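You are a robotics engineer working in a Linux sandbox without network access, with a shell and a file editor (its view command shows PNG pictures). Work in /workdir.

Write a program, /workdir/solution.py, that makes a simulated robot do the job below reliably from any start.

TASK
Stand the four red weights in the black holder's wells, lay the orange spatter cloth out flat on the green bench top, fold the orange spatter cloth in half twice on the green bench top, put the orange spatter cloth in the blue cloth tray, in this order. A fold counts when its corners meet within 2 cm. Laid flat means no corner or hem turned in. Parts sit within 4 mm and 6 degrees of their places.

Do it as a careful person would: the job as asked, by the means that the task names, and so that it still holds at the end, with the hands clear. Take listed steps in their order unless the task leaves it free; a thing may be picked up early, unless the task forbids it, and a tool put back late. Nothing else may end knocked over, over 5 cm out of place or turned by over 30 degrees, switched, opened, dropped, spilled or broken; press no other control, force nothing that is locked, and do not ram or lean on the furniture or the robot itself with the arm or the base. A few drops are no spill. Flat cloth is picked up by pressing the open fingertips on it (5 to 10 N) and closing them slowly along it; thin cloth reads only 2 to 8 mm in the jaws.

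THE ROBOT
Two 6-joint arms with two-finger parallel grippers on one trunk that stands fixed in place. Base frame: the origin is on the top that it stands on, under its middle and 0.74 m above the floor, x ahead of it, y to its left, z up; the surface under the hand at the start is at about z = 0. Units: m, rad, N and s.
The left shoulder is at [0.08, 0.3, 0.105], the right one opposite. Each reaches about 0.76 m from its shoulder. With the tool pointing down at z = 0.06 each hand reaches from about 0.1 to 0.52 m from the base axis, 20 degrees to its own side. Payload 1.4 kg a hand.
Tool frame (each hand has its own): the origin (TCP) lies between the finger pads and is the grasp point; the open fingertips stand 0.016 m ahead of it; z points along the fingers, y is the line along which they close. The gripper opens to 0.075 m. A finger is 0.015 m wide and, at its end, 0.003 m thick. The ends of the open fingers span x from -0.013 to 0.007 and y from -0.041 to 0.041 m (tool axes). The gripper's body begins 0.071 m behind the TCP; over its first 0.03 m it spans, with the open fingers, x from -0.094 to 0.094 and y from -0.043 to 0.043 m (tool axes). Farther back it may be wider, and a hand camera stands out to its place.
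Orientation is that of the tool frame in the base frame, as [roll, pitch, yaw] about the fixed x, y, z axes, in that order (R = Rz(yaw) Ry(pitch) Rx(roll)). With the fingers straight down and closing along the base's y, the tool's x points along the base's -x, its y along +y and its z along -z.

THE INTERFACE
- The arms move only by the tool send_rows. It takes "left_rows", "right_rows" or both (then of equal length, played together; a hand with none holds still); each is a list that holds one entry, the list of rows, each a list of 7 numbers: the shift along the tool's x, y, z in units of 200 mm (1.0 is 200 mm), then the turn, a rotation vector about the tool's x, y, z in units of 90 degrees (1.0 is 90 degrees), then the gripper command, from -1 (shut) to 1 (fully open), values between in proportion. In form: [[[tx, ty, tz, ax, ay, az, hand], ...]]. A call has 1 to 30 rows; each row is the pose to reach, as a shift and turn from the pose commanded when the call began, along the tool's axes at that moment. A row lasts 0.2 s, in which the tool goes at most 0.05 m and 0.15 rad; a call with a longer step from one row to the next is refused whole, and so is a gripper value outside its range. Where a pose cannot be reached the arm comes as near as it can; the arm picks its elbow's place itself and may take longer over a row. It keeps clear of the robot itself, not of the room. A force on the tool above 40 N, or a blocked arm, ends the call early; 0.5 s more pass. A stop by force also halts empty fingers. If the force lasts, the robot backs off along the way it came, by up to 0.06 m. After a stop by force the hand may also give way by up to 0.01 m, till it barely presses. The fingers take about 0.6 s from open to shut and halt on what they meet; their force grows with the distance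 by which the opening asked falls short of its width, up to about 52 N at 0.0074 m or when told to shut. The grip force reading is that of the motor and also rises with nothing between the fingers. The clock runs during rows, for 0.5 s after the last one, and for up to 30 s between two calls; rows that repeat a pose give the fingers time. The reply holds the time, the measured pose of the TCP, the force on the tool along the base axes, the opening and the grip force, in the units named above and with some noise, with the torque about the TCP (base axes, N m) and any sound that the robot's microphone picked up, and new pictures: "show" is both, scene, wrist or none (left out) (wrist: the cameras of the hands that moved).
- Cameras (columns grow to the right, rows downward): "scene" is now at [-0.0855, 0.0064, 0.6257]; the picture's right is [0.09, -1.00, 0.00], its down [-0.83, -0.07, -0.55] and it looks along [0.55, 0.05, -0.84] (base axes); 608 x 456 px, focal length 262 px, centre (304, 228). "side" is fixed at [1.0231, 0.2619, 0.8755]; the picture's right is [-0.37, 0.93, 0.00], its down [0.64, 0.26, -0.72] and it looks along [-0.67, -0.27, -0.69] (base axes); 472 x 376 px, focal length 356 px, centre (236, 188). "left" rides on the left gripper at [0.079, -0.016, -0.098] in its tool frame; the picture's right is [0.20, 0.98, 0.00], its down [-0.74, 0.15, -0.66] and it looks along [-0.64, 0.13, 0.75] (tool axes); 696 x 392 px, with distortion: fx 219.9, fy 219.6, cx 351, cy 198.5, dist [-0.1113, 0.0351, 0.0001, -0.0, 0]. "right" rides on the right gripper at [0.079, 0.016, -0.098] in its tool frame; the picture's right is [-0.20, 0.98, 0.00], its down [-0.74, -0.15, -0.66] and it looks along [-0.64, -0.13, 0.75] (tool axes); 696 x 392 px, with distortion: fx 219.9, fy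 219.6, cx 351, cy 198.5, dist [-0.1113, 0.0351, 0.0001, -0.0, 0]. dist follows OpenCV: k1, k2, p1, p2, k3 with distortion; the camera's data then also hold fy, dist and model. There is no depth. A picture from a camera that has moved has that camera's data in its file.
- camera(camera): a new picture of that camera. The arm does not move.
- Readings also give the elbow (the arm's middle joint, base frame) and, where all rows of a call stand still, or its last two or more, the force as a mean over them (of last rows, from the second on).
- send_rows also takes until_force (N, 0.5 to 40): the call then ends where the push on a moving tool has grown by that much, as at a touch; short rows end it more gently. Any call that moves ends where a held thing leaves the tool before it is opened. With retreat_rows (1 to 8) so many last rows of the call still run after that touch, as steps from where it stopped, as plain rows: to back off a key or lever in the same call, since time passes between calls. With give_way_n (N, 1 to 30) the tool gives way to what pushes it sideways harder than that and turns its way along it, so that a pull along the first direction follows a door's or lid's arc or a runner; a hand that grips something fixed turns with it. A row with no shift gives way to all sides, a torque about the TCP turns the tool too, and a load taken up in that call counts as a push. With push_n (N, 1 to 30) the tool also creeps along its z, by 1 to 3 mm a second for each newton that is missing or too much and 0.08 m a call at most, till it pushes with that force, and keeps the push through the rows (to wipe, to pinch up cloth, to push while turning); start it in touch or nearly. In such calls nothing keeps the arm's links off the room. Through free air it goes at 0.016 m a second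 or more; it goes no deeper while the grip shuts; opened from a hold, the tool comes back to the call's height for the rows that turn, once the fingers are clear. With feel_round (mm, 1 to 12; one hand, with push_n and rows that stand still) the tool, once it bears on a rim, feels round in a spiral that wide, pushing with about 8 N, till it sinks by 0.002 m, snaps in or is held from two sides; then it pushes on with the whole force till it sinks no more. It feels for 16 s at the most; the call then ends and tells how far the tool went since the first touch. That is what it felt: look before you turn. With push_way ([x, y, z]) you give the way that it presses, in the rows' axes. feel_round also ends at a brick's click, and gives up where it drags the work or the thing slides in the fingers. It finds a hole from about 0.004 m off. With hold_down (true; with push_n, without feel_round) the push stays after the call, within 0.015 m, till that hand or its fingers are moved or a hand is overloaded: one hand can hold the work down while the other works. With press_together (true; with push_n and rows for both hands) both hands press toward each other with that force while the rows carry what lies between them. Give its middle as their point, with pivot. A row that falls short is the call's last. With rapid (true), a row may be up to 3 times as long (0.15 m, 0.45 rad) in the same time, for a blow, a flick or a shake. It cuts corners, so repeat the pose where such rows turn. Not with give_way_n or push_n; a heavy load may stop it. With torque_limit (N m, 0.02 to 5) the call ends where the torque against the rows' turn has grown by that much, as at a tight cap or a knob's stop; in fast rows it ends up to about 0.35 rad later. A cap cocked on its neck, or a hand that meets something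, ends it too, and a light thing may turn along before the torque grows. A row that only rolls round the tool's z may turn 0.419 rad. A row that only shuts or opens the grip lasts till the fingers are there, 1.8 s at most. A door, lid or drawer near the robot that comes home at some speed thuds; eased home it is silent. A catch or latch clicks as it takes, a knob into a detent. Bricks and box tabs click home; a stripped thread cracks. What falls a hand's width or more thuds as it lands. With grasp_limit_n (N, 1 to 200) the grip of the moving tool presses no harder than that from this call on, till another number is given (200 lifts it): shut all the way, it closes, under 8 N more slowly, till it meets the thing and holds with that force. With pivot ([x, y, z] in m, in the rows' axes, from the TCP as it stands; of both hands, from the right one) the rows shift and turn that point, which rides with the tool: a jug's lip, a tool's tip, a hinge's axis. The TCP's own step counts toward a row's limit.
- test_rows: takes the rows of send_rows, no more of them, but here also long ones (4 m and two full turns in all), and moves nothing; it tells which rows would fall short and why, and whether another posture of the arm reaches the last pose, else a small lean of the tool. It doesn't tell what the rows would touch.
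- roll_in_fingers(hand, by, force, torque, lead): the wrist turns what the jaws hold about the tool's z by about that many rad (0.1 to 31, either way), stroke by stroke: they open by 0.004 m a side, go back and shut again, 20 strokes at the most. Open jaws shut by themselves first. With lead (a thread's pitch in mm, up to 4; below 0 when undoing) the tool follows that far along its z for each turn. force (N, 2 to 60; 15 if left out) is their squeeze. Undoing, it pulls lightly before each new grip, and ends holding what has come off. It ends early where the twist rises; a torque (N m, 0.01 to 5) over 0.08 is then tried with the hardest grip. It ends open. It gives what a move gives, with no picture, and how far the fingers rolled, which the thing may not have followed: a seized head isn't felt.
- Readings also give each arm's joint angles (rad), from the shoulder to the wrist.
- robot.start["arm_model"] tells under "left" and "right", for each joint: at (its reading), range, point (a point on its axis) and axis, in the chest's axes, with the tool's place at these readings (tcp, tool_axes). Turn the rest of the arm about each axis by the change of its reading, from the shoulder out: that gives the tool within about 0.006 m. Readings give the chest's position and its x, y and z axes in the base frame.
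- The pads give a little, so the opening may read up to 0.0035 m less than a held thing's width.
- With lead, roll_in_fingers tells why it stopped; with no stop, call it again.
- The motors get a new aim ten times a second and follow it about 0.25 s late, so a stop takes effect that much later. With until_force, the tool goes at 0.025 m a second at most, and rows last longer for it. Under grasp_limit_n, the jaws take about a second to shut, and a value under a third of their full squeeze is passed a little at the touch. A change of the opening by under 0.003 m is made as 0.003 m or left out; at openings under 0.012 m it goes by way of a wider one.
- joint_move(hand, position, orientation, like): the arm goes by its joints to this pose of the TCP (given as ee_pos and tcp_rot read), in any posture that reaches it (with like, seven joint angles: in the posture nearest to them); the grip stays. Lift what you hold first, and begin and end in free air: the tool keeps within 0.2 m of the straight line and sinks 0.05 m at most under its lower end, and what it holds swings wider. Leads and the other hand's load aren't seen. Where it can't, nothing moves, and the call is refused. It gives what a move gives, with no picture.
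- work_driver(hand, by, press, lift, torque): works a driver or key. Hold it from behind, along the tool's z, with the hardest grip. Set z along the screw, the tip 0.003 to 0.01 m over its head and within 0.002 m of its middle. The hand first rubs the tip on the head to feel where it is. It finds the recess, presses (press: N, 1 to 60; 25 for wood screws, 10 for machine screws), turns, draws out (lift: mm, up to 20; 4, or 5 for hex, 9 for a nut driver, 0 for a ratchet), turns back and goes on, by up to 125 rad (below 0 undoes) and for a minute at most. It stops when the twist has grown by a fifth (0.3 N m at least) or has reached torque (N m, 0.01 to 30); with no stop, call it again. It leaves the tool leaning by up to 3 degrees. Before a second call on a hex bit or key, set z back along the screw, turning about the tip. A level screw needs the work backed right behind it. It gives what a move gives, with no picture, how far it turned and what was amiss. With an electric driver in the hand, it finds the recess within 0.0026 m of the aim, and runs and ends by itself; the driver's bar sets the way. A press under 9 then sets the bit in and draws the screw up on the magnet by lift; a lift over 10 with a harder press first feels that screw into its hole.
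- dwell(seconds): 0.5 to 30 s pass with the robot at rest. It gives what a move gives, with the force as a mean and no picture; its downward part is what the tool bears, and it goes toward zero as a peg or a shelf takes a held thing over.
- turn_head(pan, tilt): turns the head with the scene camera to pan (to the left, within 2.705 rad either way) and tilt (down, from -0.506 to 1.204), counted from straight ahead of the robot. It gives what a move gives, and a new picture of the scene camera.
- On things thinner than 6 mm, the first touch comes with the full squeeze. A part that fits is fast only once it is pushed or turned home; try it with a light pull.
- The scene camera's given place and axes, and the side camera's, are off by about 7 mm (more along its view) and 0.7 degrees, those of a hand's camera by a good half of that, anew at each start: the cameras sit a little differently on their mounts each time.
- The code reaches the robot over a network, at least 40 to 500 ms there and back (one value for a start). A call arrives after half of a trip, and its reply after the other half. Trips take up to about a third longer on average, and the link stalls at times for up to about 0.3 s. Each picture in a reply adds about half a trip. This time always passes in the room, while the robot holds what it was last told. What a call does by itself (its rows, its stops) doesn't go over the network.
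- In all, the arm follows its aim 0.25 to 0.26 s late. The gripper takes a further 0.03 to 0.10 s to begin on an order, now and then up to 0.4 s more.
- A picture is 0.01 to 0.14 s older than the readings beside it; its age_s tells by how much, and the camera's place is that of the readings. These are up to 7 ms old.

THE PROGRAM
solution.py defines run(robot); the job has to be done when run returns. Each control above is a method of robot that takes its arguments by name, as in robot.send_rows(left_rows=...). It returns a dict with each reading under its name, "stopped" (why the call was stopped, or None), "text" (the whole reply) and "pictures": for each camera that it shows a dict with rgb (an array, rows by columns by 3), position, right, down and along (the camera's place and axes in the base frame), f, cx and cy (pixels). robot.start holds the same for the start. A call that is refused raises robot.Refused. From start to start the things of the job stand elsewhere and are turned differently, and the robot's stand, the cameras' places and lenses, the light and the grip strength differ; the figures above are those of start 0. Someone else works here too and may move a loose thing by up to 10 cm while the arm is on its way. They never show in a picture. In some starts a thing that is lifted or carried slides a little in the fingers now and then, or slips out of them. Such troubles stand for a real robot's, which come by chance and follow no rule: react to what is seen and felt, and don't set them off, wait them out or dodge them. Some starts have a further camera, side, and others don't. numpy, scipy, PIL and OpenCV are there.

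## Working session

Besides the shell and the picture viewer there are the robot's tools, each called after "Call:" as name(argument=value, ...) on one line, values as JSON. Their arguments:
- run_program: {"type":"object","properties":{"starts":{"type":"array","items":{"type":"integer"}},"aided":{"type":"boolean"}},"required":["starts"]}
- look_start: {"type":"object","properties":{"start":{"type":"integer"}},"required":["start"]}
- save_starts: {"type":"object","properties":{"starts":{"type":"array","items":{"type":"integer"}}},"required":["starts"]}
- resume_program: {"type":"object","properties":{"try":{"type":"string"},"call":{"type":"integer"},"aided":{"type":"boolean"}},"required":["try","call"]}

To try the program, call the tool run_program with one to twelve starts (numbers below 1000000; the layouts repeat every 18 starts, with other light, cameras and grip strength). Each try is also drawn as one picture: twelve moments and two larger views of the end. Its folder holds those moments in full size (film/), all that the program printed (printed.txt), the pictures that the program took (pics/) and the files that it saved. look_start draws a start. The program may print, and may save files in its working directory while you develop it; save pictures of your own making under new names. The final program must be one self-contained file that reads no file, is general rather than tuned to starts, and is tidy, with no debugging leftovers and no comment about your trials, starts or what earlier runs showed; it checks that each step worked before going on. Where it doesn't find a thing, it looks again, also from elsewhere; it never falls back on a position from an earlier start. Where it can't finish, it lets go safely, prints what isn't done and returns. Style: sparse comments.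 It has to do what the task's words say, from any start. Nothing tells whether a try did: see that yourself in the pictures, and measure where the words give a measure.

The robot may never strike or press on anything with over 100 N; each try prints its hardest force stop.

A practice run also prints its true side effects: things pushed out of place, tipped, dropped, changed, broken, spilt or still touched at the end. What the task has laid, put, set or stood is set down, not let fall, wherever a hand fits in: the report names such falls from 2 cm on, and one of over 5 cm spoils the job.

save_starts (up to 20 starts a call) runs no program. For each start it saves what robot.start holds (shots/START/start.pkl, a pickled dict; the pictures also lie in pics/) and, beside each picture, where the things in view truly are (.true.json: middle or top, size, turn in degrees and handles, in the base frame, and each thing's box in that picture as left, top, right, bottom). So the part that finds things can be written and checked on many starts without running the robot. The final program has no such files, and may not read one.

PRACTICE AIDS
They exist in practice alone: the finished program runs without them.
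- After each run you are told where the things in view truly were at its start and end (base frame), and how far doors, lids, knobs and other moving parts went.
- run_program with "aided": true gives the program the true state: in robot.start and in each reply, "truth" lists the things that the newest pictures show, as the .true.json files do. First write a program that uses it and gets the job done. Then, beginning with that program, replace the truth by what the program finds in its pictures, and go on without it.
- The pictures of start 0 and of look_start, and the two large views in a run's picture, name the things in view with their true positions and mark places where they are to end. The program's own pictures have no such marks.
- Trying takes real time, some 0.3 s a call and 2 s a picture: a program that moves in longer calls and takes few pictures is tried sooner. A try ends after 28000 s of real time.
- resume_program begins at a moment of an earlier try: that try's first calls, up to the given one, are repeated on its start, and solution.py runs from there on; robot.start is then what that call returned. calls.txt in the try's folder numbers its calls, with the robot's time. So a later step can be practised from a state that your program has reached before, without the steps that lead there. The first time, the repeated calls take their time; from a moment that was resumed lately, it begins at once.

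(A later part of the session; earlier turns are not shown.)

Call:
run_program(starts=[156,157,158,159,160,161,162,163,164,165,166,168], aided=true)

```text
start 156: the program ran to its end; ended at 830 s after 288 calls; force stops 0; side effects: none; picture: runs/055_start156/film.png
truly, at the start (base frame, m): red cloth weight middle [0.287, -0.183, 0.023], turned -47.0 degrees; red cloth weight middle [0.46, -0.298, 0.023], turned -112.0 degrees; red cloth weight middle [0.432, -0.422, 0.023], turned 33.0 degrees; red cloth weight middle [0.525, -0.345, 0.023], turned 94.0 degrees; orange spatter cloth middle [0.381, -0.002, 0.025], its own corners [[0.43, -0.107, 0.001], [0.451, 0.032, 0.002], [0.224, 0.051, 0.004], [0.426, -0.097, 0.007]], 18% lying open; green bench top top [0.235, 0.05, 0.0], turned 90.0 degrees; cloth tray top [0.334, 0.397, 0.004], turned 115.0 degrees; blue cloth tray middle [0.334, 0.397, 0.015], turned 115.0 degrees
truly, at the end (base frame, m): red cloth weight middle [0.272, -0.274, 0.028], turned -67.0 degrees; red cloth weight middle [0.274, -0.346, 0.028], turned -124.0 degrees; red cloth weight middle [0.346, -0.274, 0.028], turned 57.0 degrees; red cloth weight middle [0.346, -0.347, 0.028], turned 91.0 degrees; orange spatter cloth middle [0.484, 0.013, -0.011], its own corners [[0.34, 0.2, 0.001], [0.609, 0.183, -0.122], [0.608, -0.212, -0.072], [0.271, -0.165, 0.001]], 77% lying open; green bench top top [0.235, 0.05, 0.0], turned 90.0 degrees; cloth tray top [0.334, 0.397, 0.004], turned 115.0 degrees; blue cloth tray middle [0.334, 0.397, 0.015], turned 115.0 degrees
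Stopped: debug limit. Not done: spread the cloth, fold it twice and put it in the tray.

start 157: the program ran to its end; ended at 840 s after 314 calls; force stops 0; side effects: none; picture: runs/055_start157/film.png
truly, at the start (base frame, m): red cloth weight middle [0.546, -0.262, 0.023], turned 164.0 degrees; red cloth weight middle [0.485, -0.189, 0.023], turned -125.0 degrees; red cloth weight middle [0.457, -0.266, 0.023], turned 106.0 degrees; red cloth weight middle [0.454, -0.354, 0.023], turned -33.0 degrees; orange spatter cloth middle [0.283, -0.015, 0.021], its own corners [[0.364, -0.114, 0.001], [0.364, 0.035, 0.001], [0.157, 0.004, 0.001], [0.294, -0.061, 0.008]], 19% lying open; green bench top top [0.235, 0.05, 0.0], turned 90.0 degrees; cloth tray top [0.295, 0.495, 0.004], turned 109.0 degrees; blue cloth tray middle [0.295, 0.495, 0.015], turned 109.0 degrees
truly, at the end (base frame, m): red cloth weight middle [0.346, -0.273, 0.028], turned 166.0 degrees; red cloth weight middle [0.346, -0.347, 0.028], turned -148.0 degrees; red cloth weight middle [0.274, -0.274, 0.028], turned 109.0 degrees; red cloth weight middle [0.272, -0.347, 0.028], turned -37.0 degrees; orange spatter cloth middle [0.423, 0.007, 0.002], its own corners [[0.52, -0.198, 0.012], [0.52, 0.214, 0.003], [0.52, 0.214, 0.001], [0.523, -0.199, 0.001]], 51% lying open; green bench top top [0.235, 0.05, 0.0], turned 90.0 degrees; cloth tray top [0.295, 0.495, 0.004], turned 109.0 degrees; blue cloth tray middle [0.295, 0.495, 0.015], turned 109.0 degrees
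Stopped: debug limit. Not done: spread the cloth, fold it twice and put it in the tray.

start 158: the program ran to its end; ended at 866 s after 331 calls; force stops 0; side effects: none; picture: runs/055_start158/film.png
truly, at the start (base frame, m): red cloth weight middle [0.466, -0.497, 0.023], turned 104.0 degrees; red cloth weight middle [0.528, -0.299, 0.023], turned -54.0 degrees; red cloth weight middle [0.432, -0.321, 0.023], turned -13.0 degrees; red cloth weight middle [0.485, -0.419, 0.023], turned -151.0 degrees; orange spatter cloth middle [0.367, -0.03, 0.025], its own corners [[0.417, -0.158, 0.001], [0.452, -0.02, 0.001], [0.21, 0.03, 0.003], [0.397, -0.139, 0.027]], 17% lying open; green bench top top [0.235, -0.05, 0.0], turned 90.0 degrees; cloth tray top [0.33, 0.337, 0.004], turned 67.0 degrees; blue cloth tray middle [0.33, 0.337, 0.015], turned 67.0 degrees
truly, at the end (base frame, m): red cloth weight middle [0.346, -0.448, 0.028], turned 103.0 degrees; red cloth weight middle [0.346, -0.374, 0.028], turned -68.0 degrees; red cloth weight middle [0.273, -0.446, 0.028], turned -43.0 degrees; red cloth weight middle [0.272, -0.374, 0.028], turned -155.0 degrees; orange spatter cloth middle [0.355, -0.264, 0.027], its own corners [[0.448, -0.299, 0.012], [0.266, -0.288, 0.064], [0.47, -0.169, 0.014], [0.429, -0.141, 0.005]], 21% lying open; green bench top top [0.235, -0.05, 0.0], turned 90.0 degrees; cloth tray top [0.354, -0.103, 0.004], turned 40.0 degrees
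Stopped: debug limit. Not done: spread the cloth, fold it twice and put it in the tray.

start 159: the program ran to its end; ended at 952 s after 333 calls; force stops 0; side effects: none; picture: runs/055_start159/film.png
truly, at the start (base frame, m): red cloth weight middle [0.441, -0.266, 0.023], turned -155.0 degrees; red cloth weight middle [0.557, -0.183, 0.023], turned 34.0 degrees; red cloth weight middle [0.463, -0.453, 0.023], turned 104.0 degrees; red cloth weight middle [0.436, -0.368, 0.023], turned -31.0 degrees; orange spatter cloth middle [0.318, 0.074, 0.021], its own corners [[0.357, -0.051, 0.001], [0.414, 0.077, 0.001], [0.195, 0.167, 0.001], [0.338, -0.028, 0.017]], 22% lying open; green bench top top [0.235, 0.05, 0.0], turned 90.0 degrees; cloth tray top [0.36, 0.459, 0.004], turned 76.0 degrees; blue cloth tray middle [0.36, 0.459, 0.015], turned 76.0 degrees
truly, at the end (base frame, m): red cloth weight middle [0.272, -0.274, 0.028], turned -153.0 degrees; red cloth weight middle [0.346, -0.274, 0.028], turned 27.0 degrees; red cloth weight middle [0.346, -0.347, 0.028], turned 115.0 degrees; red cloth weight middle [0.272, -0.346, 0.028], turned -34.0 degrees; orange spatter cloth middle [0.475, 0.002, -0.009], its own corners [[0.599, -0.185, -0.099], [0.293, -0.202, 0.017], [0.269, 0.197, 0.01], [0.601, 0.211, -0.075]], 80% lying open; green bench top top [0.235, 0.05, 0.0], turned 90.0 degrees; cloth tray top [0.36, 0.459, 0.004], turned 76.0 degrees; blue cloth tray middle [0.36, 0.459, 0.015], turned 76.0 degrees
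Stopped: debug limit. Not done: spread the cloth, fold it twice and put it in the tray.

start 160: the program ran to its end; ended at 826 s after 302 calls; force stops 0; side effects: none; picture: runs/055_start160/film.png
truly, at the start (base frame, m): red cloth weight middle [0.436, -0.221, 0.023], turned 67.0 degrees; red cloth weight middle [0.447, -0.362, 0.023], turned 47.0 degrees; red cloth weight middle [0.516, -0.195, 0.023], turned -90.0 degrees; red cloth weight middle [0.505, -0.441, 0.023], turned 49.0 degrees; orange spatter cloth middle [0.265, 0.1, 0.022], its own corners [[0.245, -0.031, 0.001], [0.344, 0.072, 0.002], [0.155, 0.233, 0.001], [0.251, -0.006, 0.033]], 19% lying open; green bench top top [0.235, 0.05, 0.0], turned 90.0 degrees; cloth tray top [0.318, 0.458, 0.004], turned 92.0 degrees; blue cloth tray middle [0.318, 0.458, 0.015], turned 92.0 degrees
truly, at the end (base frame, m): red cloth weight middle [0.273, -0.347, 0.028], turned 44.0 degrees; red cloth weight middle [0.272, -0.274, 0.028], turned 75.0 degrees; red cloth weight middle [0.346, -0.273, 0.028], turned -97.0 degrees; red cloth weight middle [0.346, -0.347, 0.028], turned 57.0 degrees; orange spatter cloth middle [0.36, 0.006, 0.018], its own corners [[0.427, 0.092, 0.001], [0.454, 0.008, 0.001], [0.262, -0.038, 0.005], [0.448, -0.019, 0.001]], 18% lying open; green bench top top [0.235, 0.05, 0.0], turned 90.0 degrees; cloth tray top [0.318, 0.458, 0.004], turned 92.0 degrees; blue cloth tray middle [0.318, 0.458, 0.015], turned 92.0 degrees
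Stopped: debug limit. Not done: spread the cloth, fold it twice and put it in the tray.

start 161: the program ran to its end; ended at 803 s after 315 calls; force stops 0; side effects: none; picture: runs/055_start161/film.png
truly, at the start (base frame, m): red cloth weight middle [0.535, -0.324, 0.023], turned 81.0 degrees; red cloth weight middle [0.429, -0.316, 0.023], turned -57.0 degrees; red cloth weight middle [0.459, -0.435, 0.023], turned 133.0 degrees; red cloth weight middle [0.426, -0.184, 0.023], turned 166.0 degrees; orange spatter cloth middle [0.232, 0.015, 0.022], its own corners [[0.307, -0.09, 0.001], [0.321, 0.053, 0.001], [0.069, 0.04, 0.001], [0.281, -0.084, 0.011]], 20% lying open; green bench top top [0.235, 0.05, 0.0], turned 90.0 degrees; cloth tray top [0.389, 0.381, 0.004], turned 62.0 degrees; blue cloth tray middle [0.389, 0.381, 0.015], turned 62.0 degrees
truly, at the end (base frame, m): red cloth weight middle [0.347, -0.347, 0.028], turned 75.0 degrees; red cloth weight middle [0.272, -0.274, 0.028], turned -47.0 degrees; red cloth weight middle [0.346, -0.274, 0.028], turned 157.0 degrees; red cloth weight middle [0.272, -0.346, 0.028], turned 136.0 degrees; orange spatter cloth middle [0.285, 0.134, 0.005], its own corners [[0.36, 0.009, 0.003], [0.366, 0.04, 0.001], [0.355, 0.024, 0.001], [0.365, 0.004, 0.001]], 27% lying open; green bench top top [0.235, 0.05, 0.0], turned 90.0 degrees; cloth tray top [0.367, 0.389, 0.004], turned 56.0 degrees; blue cloth tray middle [0.367, 0.389, 0.015], turned 56.0 degrees
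Stopped: debug limit. Not done: spread the cloth, fold it twice and put it in the tray.

start 162: the program ran to its end; ended at 817 s after 285 calls; force stops 0; side effects: none; picture: runs/055_start162/film.png
truly, at the start (base frame, m): red cloth weight middle [0.548, -0.45, 0.023], turned 55.0 degrees; red cloth weight middle [0.45, -0.443, 0.023], turned -7.0 degrees; red cloth weight middle [0.445, -0.352, 0.023], turned 62.0 degrees; red cloth weight middle [0.568, -0.256, 0.023], turned -40.0 degrees; orange spatter cloth middle [0.322, -0.056, 0.022], its own corners [[0.328, -0.189, 0.001], [0.403, -0.066, 0.002], [0.209, 0.06, 0.001], [0.334, -0.161, 0.05]], 19% lying open; green bench top top [0.235, 0.0, 0.0], turned 90.0 degrees; cloth tray top [0.287, 0.364, 0.004], turned 91.0 degrees; blue cloth tray middle [0.287, 0.364, 0.015], turned 91.0 degrees
truly, at the end (base frame, m): red cloth weight middle [0.346, -0.398, 0.028], turned 54.0 degrees; red cloth weight middle [0.272, -0.396, 0.028], turned -10.0 degrees; red cloth weight middle [0.272, -0.324, 0.028], turned 64.0 degrees; red cloth weight middle [0.346, -0.323, 0.028], turned -49.0 degrees; orange spatter cloth middle [0.281, 0.363, 0.01], its own corners [[0.175, 0.284, 0.018], [0.186, 0.255, 0.007], [0.183, 0.257, 0.011], [0.18, 0.273, 0.011]], 25% lying open; green bench top top [0.235, 0.0, 0.0], turned 90.0 degrees; cloth tray top [0.287, 0.364, 0.004], turned 91.0 degrees; blue cloth tray middle [0.287, 0.364, 0.015], turned 91.0 degrees
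Done.

start 163: the program ran to its end; ended at 822 s after 311 calls; force stops 0; side effects: none; picture: runs/055_start163/film.png
truly, at the start (base frame, m): red cloth weight middle [0.499, -0.192, 0.023], turned -36.0 degrees; red cloth weight middle [0.557, -0.262, 0.023], turned 120.0 degrees; red cloth weight middle [0.412, -0.509, 0.023], turned 145.0 degrees; red cloth weight middle [0.473, -0.312, 0.023], turned -109.0 degrees; orange spatter cloth middle [0.394, 0.073, 0.024], its own corners [[0.401, -0.055, 0.001], [0.475, 0.066, 0.004], [0.268, 0.187, 0.001], [0.388, -0.025, 0.05]], 17% lying open; green bench top top [0.235, 0.05, 0.0], turned 90.0 degrees; cloth tray top [0.263, 0.353, 0.004], turned 91.0 degrees; blue cloth tray middle [0.263, 0.353, 0.015], turned 91.0 degrees
truly, at the end (base frame, m): red cloth weight middle [0.272, -0.347, 0.028], turned -63.0 degrees; red cloth weight middle [0.346, -0.347, 0.028], turned 111.0 degrees; red cloth weight middle [0.346, -0.274, 0.028], turned -179.0 degrees; red cloth weight middle [0.272, -0.273, 0.028], turned -100.0 degrees; orange spatter cloth middle [0.483, -0.041, -0.011], its own corners [[0.604, 0.185, -0.067], [0.609, -0.199, -0.117], [0.329, -0.263, 0.04], [0.26, 0.132, 0.001]], 77% lying open; green bench top top [0.235, 0.05, 0.0], turned 90.0 degrees; cloth tray top [0.263, 0.353, 0.004], turned 91.0 degrees; blue cloth tray middle [0.263, 0.353, 0.015], turned 91.0 degrees
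Stopped: debug limit. Not done: spread the cloth, fold it twice and put it in the tray.

start 164: the program ran to its end; ended at 810 s after 316 calls; force stops 0; side effects: none; picture: runs/055_start164/film.png
truly, at the start (base frame, m): red cloth weight middle [0.511, -0.335, 0.023], turned -71.0 degrees; red cloth weight middle [0.439, -0.447, 0.023], turned -56.0 degrees; red cloth weight middle [0.495, -0.203, 0.023], turned 44.0 degrees; red cloth weight middle [0.425, -0.185, 0.023], turned -167.0 degrees; orange spatter cloth middle [0.365, -0.035, 0.02], its own corners [[0.427, -0.138, 0.001], [0.432, 0.008, 0.001], [0.202, 0.011, 0.001], [0.389, -0.151, 0.024]], 19% lying open; green bench top top [0.235, 0.05, 0.0], turned 90.0 degrees; cloth tray top [0.286, 0.501, 0.004], turned 95.0 degrees; blue cloth tray middle [0.286, 0.501, 0.015], turned 95.0 degrees
truly, at the end (base frame, m): red cloth weight middle [0.346, -0.346, 0.028], turned -90.0 degrees; red cloth weight middle [0.272, -0.274, 0.028], turned -28.0 degrees; red cloth weight middle [0.346, -0.273, 0.028], turned 37.0 degrees; red cloth weight middle [0.273, -0.347, 0.028], turned 164.0 degrees; orange spatter cloth middle [0.365, 0.0, 0.002], its own corners [[0.164, 0.204, 0.001], [0.2, -0.188, 0.001], [0.57, -0.208, 0.001], [0.574, 0.198, 0.001]], 94% lying open; green bench top top [0.235, 0.05, 0.0], turned 90.0 degrees; cloth tray top [0.286, 0.501, 0.004], turned 95.0 degrees; blue cloth tray middle [0.286, 0.501, 0.015], turned 95.0 degrees
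Stopped: debug limit. Not done: spread the cloth, fold it twice and put it in the tray.

start 165: the program ran to its end; ended at 861 s after 323 calls; force stops 0; side effects: none; picture: runs/055_start165/film.png
truly, at the start (base frame, m): red cloth weight middle [0.286, -0.239, 0.023], turned -122.0 degrees; red cloth weight middle [0.351, -0.572, 0.023], turned -141.0 degrees; red cloth weight middle [0.381, -0.317, 0.023], turned -116.0 degrees; red cloth weight middle [0.278, -0.536, 0.023], turned -156.0 degrees; orange spatter cloth middle [0.331, -0.029, 0.023], its own corners [[0.314, -0.159, 0.001], [0.412, -0.056, 0.002], [0.227, 0.111, 0.001], [0.318, -0.126, 0.032]], 19% lying open; green bench top top [0.185, 0.0, 0.0], turned 90.0 degrees; cloth tray top [0.323, 0.399, 0.004], turned 101.0 degrees; blue cloth tray middle [0.323, 0.399, 0.015], turned 101.0 degrees
truly, at the end (base frame, m): red cloth weight middle [0.222, -0.324, 0.028], turned -177.0 degrees; red cloth weight middle [0.222, -0.396, 0.028], turned -132.0 degrees; red cloth weight middle [0.296, -0.398, 0.028], turned -134.0 degrees; red cloth weight middle [0.296, -0.324, 0.028], turned -110.0 degrees; orange spatter cloth middle [0.422, 0.003, -0.005], its own corners [[0.266, -0.173, 0.002], [0.544, -0.194, -0.063], [0.571, 0.138, -0.08], [0.243, 0.206, 0.013]], 71% lying open; green bench top top [0.185, 0.0, 0.0], turned 90.0 degrees; cloth tray top [0.323, 0.399, 0.004], turned 101.0 degrees; blue cloth tray middle [0.323, 0.399, 0.015], turned 101.0 degrees
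Stopped: debug limit. Not done: spread the cloth, fold it twice and put it in the tray.

start 166: the program ran to its end; ended at 829 s after 316 calls; force stops 0; side effects: none; picture: runs/055_start166/film.png
truly, at the start (base frame, m): red cloth weight middle [0.549, -0.44, 0.023], turned 17.0 degrees; red cloth weight middle [0.456, -0.284, 0.023], turned -47.0 degrees; red cloth weight middle [0.447, -0.485, 0.023], turned 80.0 degrees; red cloth weight middle [0.358, -0.237, 0.023], turned -52.0 degrees; orange spatter cloth middle [0.274, 0.051, 0.023], its own corners [[0.292, -0.084, 0.001], [0.354, 0.044, 0.005], [0.164, 0.094, 0.001], [0.285, -0.023, 0.044]], 18% lying open; green bench top top [0.235, 0.0, 0.0], turned 90.0 degrees; cloth tray top [0.325, 0.366, 0.004], turned 119.0 degrees; blue cloth tray middle [0.325, 0.366, 0.015], turned 119.0 degrees
truly, at the end (base frame, m): red cloth weight middle [0.346, -0.397, 0.028], turned 14.0 degrees; red cloth weight middle [0.272, -0.323, 0.028], turned -54.0 degrees; red cloth weight middle [0.272, -0.397, 0.028], turned 82.0 degrees; red cloth weight middle [0.346, -0.324, 0.028], turned -59.0 degrees; orange spatter cloth middle [0.487, -0.051, -0.01], its own corners [[0.298, -0.257, 0.006], [0.609, -0.231, -0.104], [0.608, 0.082, -0.111], [0.316, 0.153, 0.005]], 72% lying open; green bench top top [0.235, 0.0, 0.0], turned 90.0 degrees; cloth tray top [0.325, 0.366, 0.004], turned 119.0 degrees; blue cloth tray middle [0.325, 0.366, 0.015], turned 119.0 degrees
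Stopped: debug limit. Not done: spread the cloth, fold it twice and put it in the tray.

start 168: the program ran to its end; ended at 830 s after 290 calls; force stops 0; side effects: none; picture: runs/055_start168/film.png
truly, at the start (base frame, m): red cloth weight middle [0.449, -0.206, 0.023], turned -71.0 degrees; red cloth weight middle [0.51, -0.119, 0.023], turned 10.0 degrees; red cloth weight middle [0.441, -0.109, 0.023], turned 30.0 degrees; red cloth weight middle [0.529, -0.019, 0.023], turned -167.0 degrees; orange spatter cloth middle [0.38, 0.248, 0.023], its own corners [[0.424, 0.125, 0.001], [0.463, 0.265, 0.001], [0.233, 0.319, 0.001], [0.421, 0.141, 0.027]], 16% lying open; green bench top top [0.235, 0.25, 0.0], turned 90.0 degrees; cloth tray top [0.274, 0.555, 0.004], turned 105.0 degrees; blue cloth tray middle [0.274, 0.555, 0.015], turned 105.0 degrees
truly, at the end (base frame, m): red cloth weight middle [0.272, -0.148, 0.028], turned -49.0 degrees; red cloth weight middle [0.346, -0.147, 0.028], turned 17.0 degrees; red cloth weight middle [0.273, -0.074, 0.028], turned 51.0 degrees; red cloth weight middle [0.351, -0.05, 0.028], turned -178.0 degrees; orange spatter cloth middle [0.485, 0.16, -0.012], its own corners [[0.307, -0.037, 0.01], [0.613, -0.004, -0.101], [0.602, 0.371, -0.085], [0.289, 0.335, 0.012]], 73% lying open; green bench top top [0.235, 0.25, 0.0], turned 90.0 degrees; cloth tray top [0.274, 0.555, 0.004], turned 105.0 degrees; blue cloth tray middle [0.274, 0.555, 0.015], turned 105.0 degrees
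Stopped: debug limit. Not done: spread the cloth, fold it twice and put it in the tray.
```

```bash
cd /workdir/dev; python3 sum.py '055*'
```

```text
== 55_start156
53/148s d154/131 w261/279 f47 a18 tip end 0.50 apex 0.36 LAY [270-320] [250-288]
102/291s d355/293 w372/416 f9 a77 back [250-288] slide
106/310s d413/414 w406/401 f7 a99 fold
128/364s d211/212 w420/418 f4 a52 (6 8) turn_strip slide
133/390s d417/416 w208/207 f4 a50 (7 8) turn_strip fold
153/439s d209/221 w210/203 f5 a26 (max 27) tip end 0.45 end 0.50 apex 0.36 LAY [326-1000] !the cloth has not opened!
233/677s d230/261 w249/312 f96 a24 tip end 0.50 apex 0.39 LAY [290-308] [268-294]
287/827s d331/280 w408/407 f20 a74
== 55_start157
52/130s d292/262 w142/173 f80 a19 tip end 0.50 apex 0.34 LAY [360-1000] [330-568] [314-550] !the cloth has not opened!
113/304s d260/264 w259/306 f91 a30 tip end 0.37 end !the cloth is not where it was! 0.50 apex 0.33 LAY [272-464] [250-428] [230-316]
193/510s d319/378 w303/347 f76 a62 back [228-314] slide !left hand out of reach, approached as far as the arm can!
200/531s d396/413 w397/390 f72 a89 hem !the cloth is not in the fingers!
213/564s d383/392 w412/393 f78 a89 back [178-240] slide
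217/580s d410/411 w414/394 f71 a94 hem 0.38 LAY [326-426] [304-400] [288-358]
241/643s d249/293 w354/335 f18 a54 back [310-364] slide
245/663s d384/419 w360/379 f89 a78 tip end 0.50 apex 0.41 LAY [254-280]
291/777s d348/305 w413/411 f6 a81 back [258-282] slide
295/795s d413/415 w413/408 f7 a102 fold
313/838s d210/211 w417/419 f5 a52 (2 11)
== 55_start158
56/135s d125/130 w238/283 f50 a18 tip end 0.50 apex 0.37 LAY [256-266]
102/254s d333/325 w397/412 f8 a80 back [260-266] slide
106/273s d411/414 w408/406 f8 a100 fold
130/325s d209/210 w417/418 f4 a51 (8 10) turn_strip slide
136/349s d417/412 w205/208 f5 a50 (8 9) turn_strip fold
156/394s d209/203 w210/202 f7 a25 (max 19) line_up slide
162/416s d209/206 w211/211 f5 a25 (max 20) line_up stow !row 8 (left hand): the held thing left the tool; the !
183/454s d217/203 w212/203 f14 a24 (max 61) line_up slide
187/471s d211/205 w197/195 f14 a23 (max 64) line_up slide
191/491s d215/206 w173/174 f13 a22 (max 60) line_up !out of reach! slide !out of reach!
193/494s d215/206 w173/174 f14 a22 (max 60) line_up stow !row 8 (left hand): the held thing left the tool; the ! !out of reach!
205/520s d205/193 w181/188 f13 a22 (max 58) line_up !out of reach! slide !out of reach!
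207/522s d205/193 w181/188 f18 a22 (max 58) line_up !out of reach! slide !out of reach!
209/524s d205/193 w181/188 f18 a22 (max 58) tip end !out of reach! !right hand out of reach, approached as far as the arm can! !right hand out of reach, approached as far as the arm can! !right hand out of reach, approached as far as the arm can! !right hand out of reach, approached as far as the arm can! !right hand out of reach, approached as far as the arm can! !right hand out of reach, approached as far as the arm can! !right hand out of reach, approached as far as the arm can! !right hand out of reach, approached as far as the arm can! !right hand out of reach, approached as far as the arm can! !right hand out of reach, approached as far as the arm can! !right hand out of reach, approached as far as the arm can! !right hand out of reach, approached as far as the arm can! !no second corner could be taken!
257/661s d212/260 w151/143 f43 a18 (32 78) tip end !out of reach! 0.30 end !out of reach! 0.38 end !out of reach! !row 2 (left hand): the held thing left the tool; the ! !row 7 (left hand): the held thing left the tool; the !
330/864s d278/248 w150/181 f82 a21
== 55_start159
53/140s d180/184 w341/251 f57 a24 tip end 0.49 apex 0.38 LAY [262-334] [242-310]
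105/290s d371/280 w395/371 f28 a69 back [248-320] slide
109/309s d418/409 w404/385 f38 a96 tip end 0.49 apex 0.37 LAY [258-284]
157/439s d346/298 w405/413 f17 a78 back [262-286] slide
161/458s d418/415 w411/405 f28 a100 hem 0.36 LAY [252-254]
177/500s d340/337 w410/415 f4 a83 back [254-258] slide
181/518s d419/415 w411/407 f5 a101 fold
199/565s d209/212 w423/416 f10 a52 (12 19) turn_strip slide
204/590s d418/421 w207/209 f10 a52 (12 17) turn_strip fold !row 8 (left hand): the held thing left the tool; the !
225/646s d205/220 w208/200 f7 a26 (max 33) tip end 0.50 apex 0.38 LAY [248-280]
270/770s d353/317 w364/329 f8 a69 back [250-274] slide
274/789s d413/423 w392/322 f9 a88 tip end 0.50 apex !the cloth is not in the fingers! 0.39 LAY [270-280]
332/949s d307/327 w407/410 f9 a78
== 55_start160
57/140s d145/135 w275/305 f38 a20 tip end 0.50 apex 0.39 LAY [260-320] [248-324]
112/288s d370/299 w365/310 f33 a62 back [248-320] slide
116/306s d417/420 w379/339 f33 a85 tip end 0.50 apex 0.38 LAY [266-286]
167/443s d302/332 w406/415 f7 a78 back [270-288] slide
171/461s d413/418 w410/408 f5 a101 fold
189/504s d209/212 w418/418 f5 a52 (3 4) turn_strip slide
194/528s d418/416 w207/208 f3 a51 (4 4) turn_strip fold
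214/580s d203/218 w225/203 f15 a26 (max 38) tip !row 3 (left hand): the held thing left the tool; the ! end 0.45 end 0.49 apex 0.33 LAY [278-292]
281/755s d305/321 w371/380 f11 a69 back [278-288] slide
285/773s d416/412 w419/369 f12 a95 hem !row 16 (left hand): the held thing left the tool; the!
301/824s d257/261 w174/124 f46 a17 (28 88)
== 55_start161
54/132s d293/301 w144/132 f43 a19 tip end 0.48 apex 0.29 !these are not neighbouring corners!
104/270s d197/212 w262/282 f47 a30 (70 83) tip !row 3 (left hand): the held thing left the tool; the ! end !the cloth is not in the fingers! 0.45 end 0.49 apex 0.34 LAY [252-290]
192/479s d349/283 w357/338 f14 a67 back [256-296] slide
196/496s d417/413 w371/348 f19 a86 tip end 0.49 apex 0.34 LAY [246-290]
243/615s d353/274 w406/410 f18 a74 back [256-298] slide
247/633s d413/410 w406/411 f13 a99 fold
267/677s d206/208 w424/409 f10 a51 (19 21) turn_strip slide
272/702s d414/414 w201/205 f8 a50 (18 20) turn_strip fold !the cloth is not where it was!
282/725s d411/412 w204/205 f7 a50 (18 19) turn_strip fold !row 8 (left hand): the held thing left the tool; the !
309/780s d216/213 w206/203 f11 a27 (max 37) line_up slide
314/801s d209/179 w214/225 f12 a27 (max 36)
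== 55_start162
54/145s d119/119 w332/278 f38 a19 tip end 0.49 apex 0.40 LAY [280-382] [262-374]
107/290s d351/278 w380/337 f71 a58 back [276-360] slide
111/310s d415/398 w413/391 f10 a97 hem 0.37 LAY [264-280]
128/355s d306/336 w411/413 f5 a79 back [264-284] slide
132/373s d414/415 w416/406 f6 a100 fold
148/415s d209/208 w421/418 f6 a51 (7 9) turn_strip slide
153/440s d422/412 w206/209 f6 a51 (6 8) turn_strip fold
171/487s d247/265 w244/202 f60 a29 (18 87) tip end 0.50 apex 0.38 LAY [262-304]
217/624s d337/273 w351/411 f18 a71 back [262-300] slide
221/643s d416/414 w412/395 f9 a98 fold
237/686s d209/201 w418/414 f5 a51 (2 6) turn_strip slide
242/711s d418/415 w202/208 f4 a51 (2 7) turn_strip fold
260/757s d210/208 w211/207 f7 a25 (max 12) line_up slide
265/779s d206/203 w208/216 f7 a25 (max 12) line_up stow
284/816s d212/202 w211/212 f12 a24 (max 33)
== 55_start163
52/136s d135/152 w263/298 f37 a20 tip end !row 2 (right hand): the held thing left the tool; the! 0.49 apex !row 2 (right hand): the held thing left the tool; the! 0.36 LAY [306-332] [296-314]
111/281s d298/264 w385/399 f14 a66 back [302-324] slide
115/301s d413/404 w417/402 f25 a97 hem 0.36 LAY [250-258]
132/343s d331/339 w411/414 f8 a84 back [254-260] slide
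136/360s d416/416 w414/415 f11 a103 fold hem 0.36 LAY [246-252]
155/411s d332/349 w411/414 f10 a85 back [248-256] slide
159/428s d415/417 w415/416 f12 a103 fold
183/482s d212/214 w418/417 f5 a52 (3 22) turn_strip slide
188/506s d418/413 w208/210 f10 a52 (3 21) turn_strip fold
212/564s d204/213 w219/205 f5 a26 (max 27) tip end 0.42 end 0.48 apex 0.40 LAY [280-378] [264-336]
288/757s d258/346 w367/326 f20 a60 back [274-344] slide
292/777s d419/418 w420/341 f41 a90 hem 0.37 LAY [258-292]
310/820s d274/343 w411/425 f14 a77
== 55_start164
55/138s d263/273 w157/124 f28 a20 tip end 0.50 apex 0.39 LAY [260-298]
101/250s d349/278 w408/414 f5 a77 back [264-306] slide
105/268s d417/416 w413/405 f5 a101 fold
129/320s d211/212 w419/420 f6 a51 (2 4) turn_strip slide
134/343s d420/417 w209/208 f5 a51 (2 5) turn_strip fold
152/385s d212/209 w212/207 f6 a26 (max 11) line_up slide
156/404s d214/212 w215/209 f6 a26 (max 12) line_up stow !row 8 (left hand): the held thing left the tool; the !
177/438s d214/224 w217/203 f58 a22 (max 26) tip !row 3 (left hand): the held thing left the tool; the ! end !out of reach! !row 3 (right hand): the held thing left the tool; the! 0.26 end 0.23 !right hand out of reach, approached as far as the arm can!
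234/594s d136/125 w197/175 f34 a15 (max 90) tip end !right hand out of reach, approached as far as the arm can! !right hand out of reach, approached as far as the arm can! !right hand out of reach, approached as far as the arm can! 0.42 end 0.50 apex 0.38 LAY [274-302]
311/790s d276/322 w402/393 f26 a72 back [280-310] slide
315/807s d410/412 w410/385 f26 a97
== 55_start165
86/214s d143/137 w275/308 f28 a19 tip end 0.50 apex 0.36 LAY [240-292] [220-264]
137/358s d337/263 w404/414 f5 a73 back [224-266] slide
141/376s d413/412 w409/400 f13 a99 fold
165/429s d205/206 w419/417 f4 a51 (7 7) turn_strip !out of reach! slide
170/454s d421/415 w205/208 f5 a51 (7 7) turn_strip fold
192/506s d269/278 w277/193 f74 a30 (38 44) tip end 0.44 end 0.50 apex 0.32 LAY [228-318] [198-204]
265/698s d350/339 w316/321 f4 a65 back [198-208] slide
269/715s d419/411 w324/314 f7 a78 tip end 0.49 apex 0.38 LAY [244-264] [218-232]
322/859s d332/310 w358/361 f14 a69
== 55_start166
68/166s d154/132 w336/270 f46 a18 tip !row 3 (left hand): the held thing left the tool; the ! end 0.46 end 0.50 apex !the cloth is not in the fingers! 0.37 LAY [280-306]
149/367s d307/273 w376/414 f10 a69 back [290-312] slide
153/386s d413/400 w400/406 f10 a98 fold
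171/430s d209/192 w415/412 f11 a50 (2 13) turn_strip slide
176/454s d413/411 w202/208 f6 a50 (3 14) turn_strip fold
194/503s d198/203 w221/201 f15 a25 (max 21) tip end 0.43 end !the cloth is not in the fingers! 0.42 end 0.42 end 0.50 apex 0.33 LAY [282-298]
315/826s d302/288 w346/411 f18 a69
== 55_start168
58/169s d135/163 w246/282 f60 a18 tip end 0.50 apex 0.37 LAY [274-284]
105/302s d302/313 w379/414 f12 a72 back [278-288] !out of reach! slide
109/324s d412/395 w379/398 f11 a92 tip end 0.50 apex !row 2 (left hand): the held thing left the tool; the ! !the cloth is not in the fingers! !the cloth is not in the fingers! 0.35 LAY [286-312] [264-292]
181/518s d289/336 w380/365 f8 a70 back [264-292] !out of reach! slide
185/539s d411/409 w377/366 f8 a92 tip end 0.49 apex 0.33 LAY [280-426] [262-360]
235/676s d304/332 w324/302 f13 a60 back [262-288] !out of reach! slide
239/697s d411/409 w388/354 f46 a84 tip end 0.49 apex 0.32 LAY [278-296]
289/828s d285/317 w381/388 f9 a70
```

```bash
cd /workdir/dev; for s in 158:162:183 162:265:284 164:156:177; do IFS=: read a b c <<< "$s"; awk -v b=$b -v c=$c '{n=substr($1,2)+0} n>=b && n<=c' ../runs/055_start$a/dbg.txt | grep "TRUE\|true\|TRAY \|PINCH\|Stopped\|PRESSED" | cut -c1-190; done; HALF=.2 COLS=8 S=220 python3 t_zoom.py 055_start158:162:183 055_start162:265:284 055_start164:156:177
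```

```text
[162 416]    TRUE [[0.167, -0.036, 0.001], [0.166, -0.018, 0.001], [0.159, -0.034, 0.01], [0.162, -0.034, 0.002]] 0.26 gaps [ 5  9 12 17 18 20]
[163 421]    PINCH left [0.3078 0.0987] head -0.25 z [ 0.  0. -1.] [0.195 0.184 0.199 0.197]
[164 424]    PRESSED left miss [2.6 0.2] aim shift [0. 0.]
[165 428] !! Stopped stopped in row 8 (left hand): the held thing left the tool; the commanded pose is now the measured one
[169 433]    true pinched [[0.172, -0.016, 0.003], [0.171, 0.002, 0.001], [0.169, 0.004, 0.02], [0.169, -0.011, 0.004]] 0.21
[170 433]    TRAY [ 0.33    0.3358 -0.4093] True [0.33, 0.337, 0.004] width 0.0099
[172 436]    TRAY [ 0.33    0.3358 -0.4093] True [0.33, 0.337, 0.004] width 0.0099
[174 437]    TRAY [ 0.33    0.3358 -0.4093] False [0.33, 0.337, 0.004] width 0.0099
[176 439]    TRAY [ 0.33    0.3358 -0.4093] True [0.33, 0.337, 0.004] width 0.0099
[178 440]    TRAY [ 0.33    0.3358 -0.4093] True [0.33, 0.337, 0.004] width 0.0099
[183 454]    TRUE [[0.174, 0.222, 0.002], [0.173, 0.233, 0.012], [0.183, 0.28, 0.019], [0.192, 0.247, 0.045]] 0.24 gaps [15 41 43 49 53 61]
[265 779]    TRUE [[0.202, -0.056, 0.01], [0.203, -0.055, 0.001], [0.207, -0.065, 0.004], [0.204, -0.059, 0.008]] 0.26 gaps [ 4  8  8  9 11 12]
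[266 784]    PINCH left [0.2939 0.1095] head 0.10 z [ 0.  0. -1.] [0.189 0.188 0.195 0.191]
[267 787]    PRESSED left miss [0.8 1. ] aim shift [0. 0.]
[271 793]    true pinched [[0.203, -0.019, 0.013], [0.2, -0.033, 0.001], [0.202, -0.041, 0.004], [0.201, -0.029, 0.008]] 0.21
[272 793]    TRAY [0.2884 0.3633 0.0163] True [0.287, 0.364, 0.004] width 0.0051
[274 797]    TRAY [0.2884 0.3633 0.0163] True [0.287, 0.364, 0.004] width 0.0051
[276 798]    TRAY [0.2884 0.3633 0.0163] True [0.287, 0.364, 0.004] width 0.0051
[278 800]    TRAY [0.2884 0.3633 0.0163] True [0.287, 0.364, 0.004] width 0.0051
[280 802]    TRAY [0.2884 0.3633 0.0163] True [0.287, 0.364, 0.004] width 0.0051
[284 816]    TRUE [[0.175, 0.284, 0.018], [0.186, 0.255, 0.007], [0.183, 0.257, 0.011], [0.18, 0.273, 0.011]] 0.25 gaps [ 5 14 16 19 29 33]
[156 404]    TRUE [[0.439, 0.091, 0.004], [0.44, 0.098, 0.005], [0.442, 0.102, 0.001], [0.44, 0.096, 0.003]] 0.26 gaps [ 3  5  6  7  7 12]
[157 408]    PINCH left [0.3217 0.2453] head 0.15 z [ 0.  0. -1.] [0.194 0.189 0.187 0.19 ]
[158 411]    PRESSED left miss [0.7 1.4] aim shift [0. 0.]
[159 414] !! Stopped stopped in row 8 (left hand): the held thing left the tool; the commanded pose is now the measured one
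[163 418]    true pinched [[0.432, 0.117, 0.005], [0.427, 0.131, 0.007], [0.437, 0.124, 0.001], [0.433, 0.122, 0.005]] 0.2
[164 418]    TRAY [0.2877 0.5018 0.0913] True [0.286, 0.501, 0.004] width 0.0068
[166 421]    TRAY [0.2877 0.5018 0.0913] True [0.286, 0.501, 0.004] width 0.0065
[168 422]    TRAY [0.2877 0.5018 0.0913] True [0.286, 0.501, 0.004] width 0.0065
[170 424]    TRAY [0.2877 0.5018 0.0913] True [0.286, 0.501, 0.004] width 0.0065
[172 425]    TRAY [0.2877 0.5018 0.0913] True [0.286, 0.501, 0.004] width 0.0065
[177 438]    TRUE [[0.395, 0.42, 0.009], [0.394, 0.436, 0.011], [0.396, 0.411, 0.005], [0.394, 0.424, 0.007]] 0.25 gaps [ 5 10 13 13 16 26]
```

View /workdir/view/a.png

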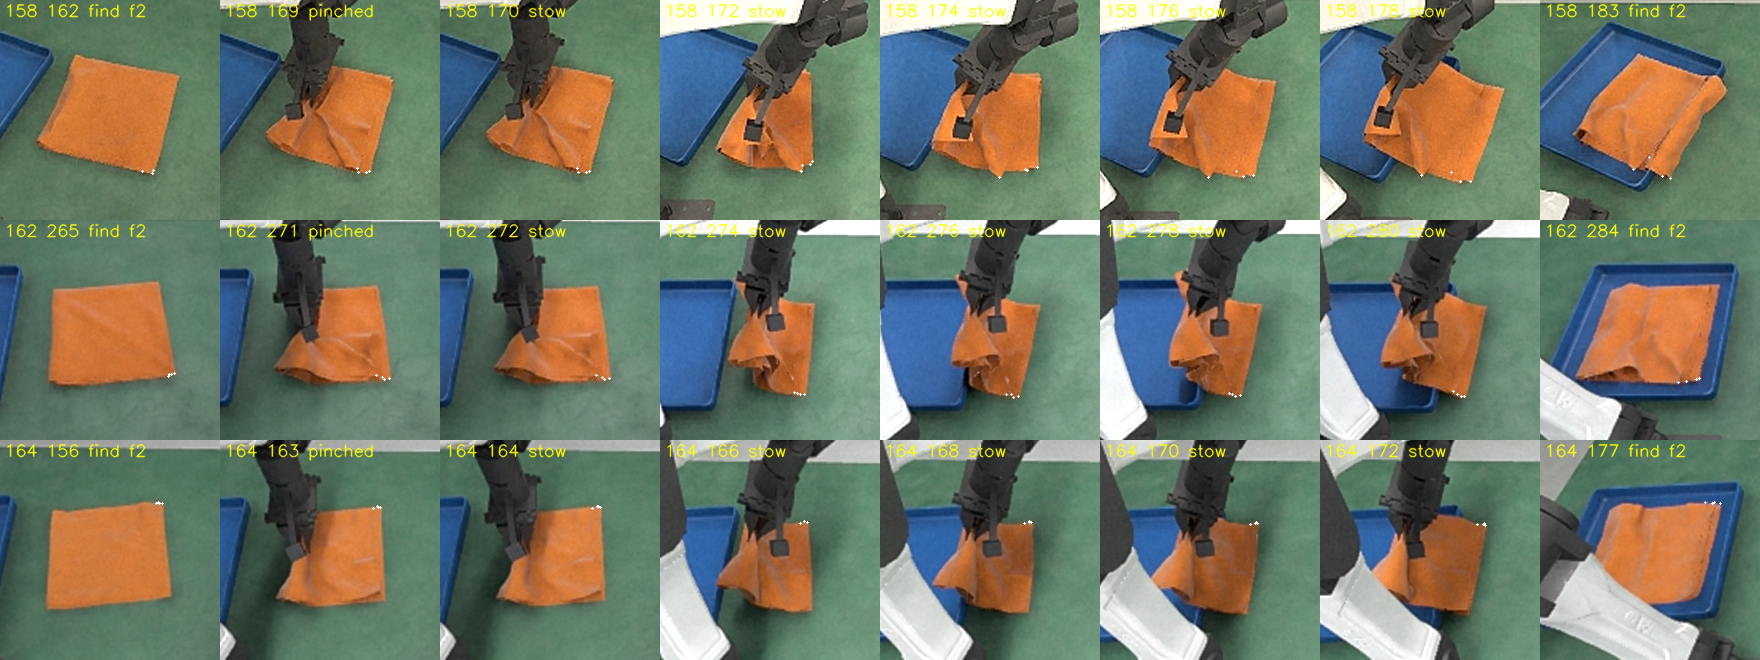

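```bash
cd /workdir; ls runs/047_start140 runs/048_start140 | head -30; grep -n "def stow" -A26 dev/src_041/6_cloth.py; ls runs | tr '\n' ' ' | sed 's/_start/:/g' | fold -w 200 | tail -8; for d in runs/03[4-9]* runs/04*; do grep -l "> stow\|true rim" $d/dbg.txt 2>/dev/null; done
```

```text
runs/047_start140:
calls.txt
dbg.txt
film
film.png
log.pkl
pics
printed.txt
solution.py

runs/048_start140:
calls.txt
dbg.txt
film
film.png
log.pkl
pics
printed.txt
solution.py
407:    def stow(self, sheet):
408-        """Pinches all layers near the leading side, trails the packet over the rim and smooths the ridge out again."""
409-        rig, hands, bench, arm = self.rig, self.hands, self.bench, self.bench.tray_arm
410-
411-        def step(point, way, height, pace=.02):
412-            R = hands.upright(arm, point, bearing(way) - arm.side * np.pi / 2)
413-            return Step(hands.touching(point, R, height), R, press=0., pace=pace)
414-
415-        lead = towards(self.leading_side(sheet))
416-        point = sheet.centre + (np.sort((sheet.corners - sheet.centre) @ lead)[2:].mean() - .062) * lead
417-        R = step(point, lead, 0.).R
418-        view = hands.hover({arm: (point, R)}, .06)[arm]
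419-        point = point - sheet.drift(view, bench.boxes)
420-        hands.pinch({arm: (point, R)}, OPEN, least=.006)
421-        bench.survey()
422-        way, tray = towards(self.way_in), bench.tray[:2]
423-        rig.go(arm, step(point + .02 * lead, lead, .035, .01), step(tray - .21 * way, way, .062), step(tray - .03 * way, way, .06),
424-               step(tray + .04 * way, way, .04), step(tray + .03 * way, way, .005, .008), Step(press=7., rows=2))
425-        hands.confirm([arm])
426-        rig.go(arm, Step(arm.goal[0] + at(.018 * way, 0), jaw=OPEN, rows=8), Step(press=0.), Step(arm.goal[0] + at(.018 * way, .06), pace=.015))
002:5 003:0 004:0 005:0 005:4 005:7 005:9 006:0 006:1 006:10 006:14 006:17 006:3 006:5 006:7 007:1 007:10 007:3 007:7 008:10 008:13 008:3 008:7 009:0 009:12 009:16 009:9 010:0 010:11 010:16 010:6 011:
16 012:16 013:16 014:16 015:16 016:16 017:16 018:16 019:16 020:16 021:16 022:16 023:16 024:16 025:16 026:16 027:16 028:16 029:16 030:16 031:1 031:11 031:16 031:2 031:4 031:6 032:0 032:1 032:11 032:17 
032:2 032:3 032:4 032:5 032:6 032:7 032:8 032:9 033:0 034:4 035:4 036:4 037:110 037:111 037:113 037:114 037:118 037:119 037:120 037:121 037:122 037:123 037:124 037:125 038:119 039:119 040:126 040:127 
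040:128 040:129 040:131 040:132 040:135 040:136 040:137 040:139 040:140 040:143 041:140 042:140 043:140 044:140 045:140 046:140 047:140 048:140 049:140 050:144 050:145 050:146 050:147 050:148 050:149 
050:150 050:151 050:152 050:153 050:154 050:155 051:144 052:144 053:144 054:144 055:156 055:157 055:158 055:159 055:160 055:161 055:162 055:163 055:164 055:165 055:166 055:168 runs/036_start4/dbg.txt
runs/040_start127/dbg.txt
runs/040_start128/dbg.txt
runs/040_start143/dbg.txt
runs/049_start140/dbg.txt
```

```bash
cd /workdir/dev; python3 t_folds.py '055*' | grep -A3 "F2"; grep -h "MISSES" ../runs/055*/dbg.txt | head -50
```

```text
[110 323]    MISSES {'left': [3.0, -0.6], 'right': [-0.2, 8.4]}
[112 326]    MISSES {'left': [-0.6, 4.1], 'right': [-3.9, -7.3]}
[114 330]    MISSES {'left': [-0.6, 3.0], 'right': [2.1, -0.8]}
[116 333]    MISSES {'left': [-0.7, 4.6], 'right': [-0.9, -2.5]}
[137 402]    MISSES {'left': [4.9, -4.0], 'right': [-5.7, 0.1]}
[139 406]    MISSES {'left': [-1.6, 0.1], 'right': [-3.0, -1.9]}
[141 409]    MISSES {'left': [-0.1, -4.1], 'right': [0.8, 2.5]}
[299 806]    MISSES {'left': [5.1, 2.1], 'right': [-2.1, 1.6]}
[301 809]    MISSES {'left': [0.1, 0.6], 'right': [-0.6, 0.9]}
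[110 285]    MISSES {'left': [4.8, 3.1], 'right': [1.3, 1.5]}
[112 288]    MISSES {'left': [-1.3, 0.2], 'right': [-1.6, -0.7]}
[114 290]    MISSES {'left': [1.3, -4.1], 'right': [1.9, -0.1]}
[116 293]    MISSES {'left': [-3.0, 0.6], 'right': [-1.9, -0.9]}
[118 296]    MISSES {'left': [0.1, -2.2], 'right': [2.0, 0.5]}
[140 360]    MISSES {'left': [-2.0, -1.2], 'right': [3.6, 2.9]}
[142 362]    MISSES {'left': [-1.9, -0.7], 'right': [-1.0, -0.2]}
[144 365]    MISSES {'left': [-0.3, 1.2], 'right': [-1.1, -1.1]}
[185 530]    MISSES {'left': [6.5, 0.9], 'right': [-2.6, -4.8]}
[187 534]    MISSES {'left': [0.7, 3.5], 'right': [-0.7, -3.2]}
[208 602]    MISSES {'left': [12.0, -4.4], 'right': [-0.3, -4.0]}
[210 605]    MISSES {'left': [0.6, 5.5], 'right': [-0.7, -6.0]}
[175 472]    MISSES {'left': [5.4, -0.6], 'right': [-2.2, -0.2]}
[177 475]    MISSES {'left': [-0.3, 2.1], 'right': [0.3, -0.5]}
[198 539]    MISSES {'left': [0.8, -3.9], 'right': [-4.2, 1.7]}
[200 541]    MISSES {'left': [0.9, -3.9], 'right': [-2.7, -2.8]}
[202 544]    MISSES {'left': [0.7, -4.6], 'right': [0.4, -0.7]}
[251 644]    MISSES {'left': [-1.1, 4.2], 'right': [3.9, -12.1]}
[253 647]    MISSES {'left': [-1.2, 3.6], 'right': [-1.6, 1.4]}
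[255 649]    MISSES {'left': [-1.1, 2.4], 'right': [-1.0, 2.3]}
[276 713]    MISSES {'left': [-1.9, -0.2], 'right': [3.9, -14.6]}
[286 736]    MISSES {'left': [-1.9, 0.3], 'right': [3.8, -13.4]}
[288 739]    MISSES {'left': [-0.5, 0.2], 'right': [-3.0, -2.6]}
[290 742]    MISSES {'left': [-0.2, 0.2], 'right': [-1.3, -1.1]}
[292 744]    MISSES {'left': [-0.5, -0.8], 'right': [1.2, 2.2]}
[294 747]    MISSES {'left': [-0.7, 0.2], 'right': [-0.9, -1.1]}
[136 386]    MISSES {'left': [0.8, 3.5], 'right': [-1.0, -1.4]}
[157 452]    MISSES {'left': [0.1, 0.2], 'right': [-4.5, 3.9]}
[159 455]    MISSES {'left': [0.8, -1.5], 'right': [0.8, -0.8]}
[225 655]    MISSES {'left': [-0.5, 0.5], 'right': [-0.2, 1.0]}
[246 723]    MISSES {'left': [0.5, -4.0], 'right': [-8.9, 2.7]}
[248 726]    MISSES {'left': [-0.1, 0.3], 'right': [-0.4, 0.9]}
[163 440]    MISSES {'left': [6.1, 6.3], 'right': [-18.1, -10.5]}
[165 443]    MISSES {'left': [1.8, -1.6], 'right': [14.0, 10.9]}
[167 446]    MISSES {'left': [-0.4, 3.2], 'right': [-4.1, 0.4]}
[169 450]    MISSES {'left': [-0.5, 3.1], 'right': [1.6, 2.8]}
[171 452]    MISSES {'left': [-1.0, 1.9], 'right': [-2.2, -3.1]}
[192 517]    MISSES {'left': [-6.9, -5.5], 'right': [-5.8, -1.3]}
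[194 520]    MISSES {'left': [3.4, 6.8], 'right': [-8.7, -2.7]}
[196 523]    MISSES {'left': [1.8, 1.2]}
[198 526]    MISSES {'left': [-0.9, -0.1], 'right': [8.9, 7.7]}
```

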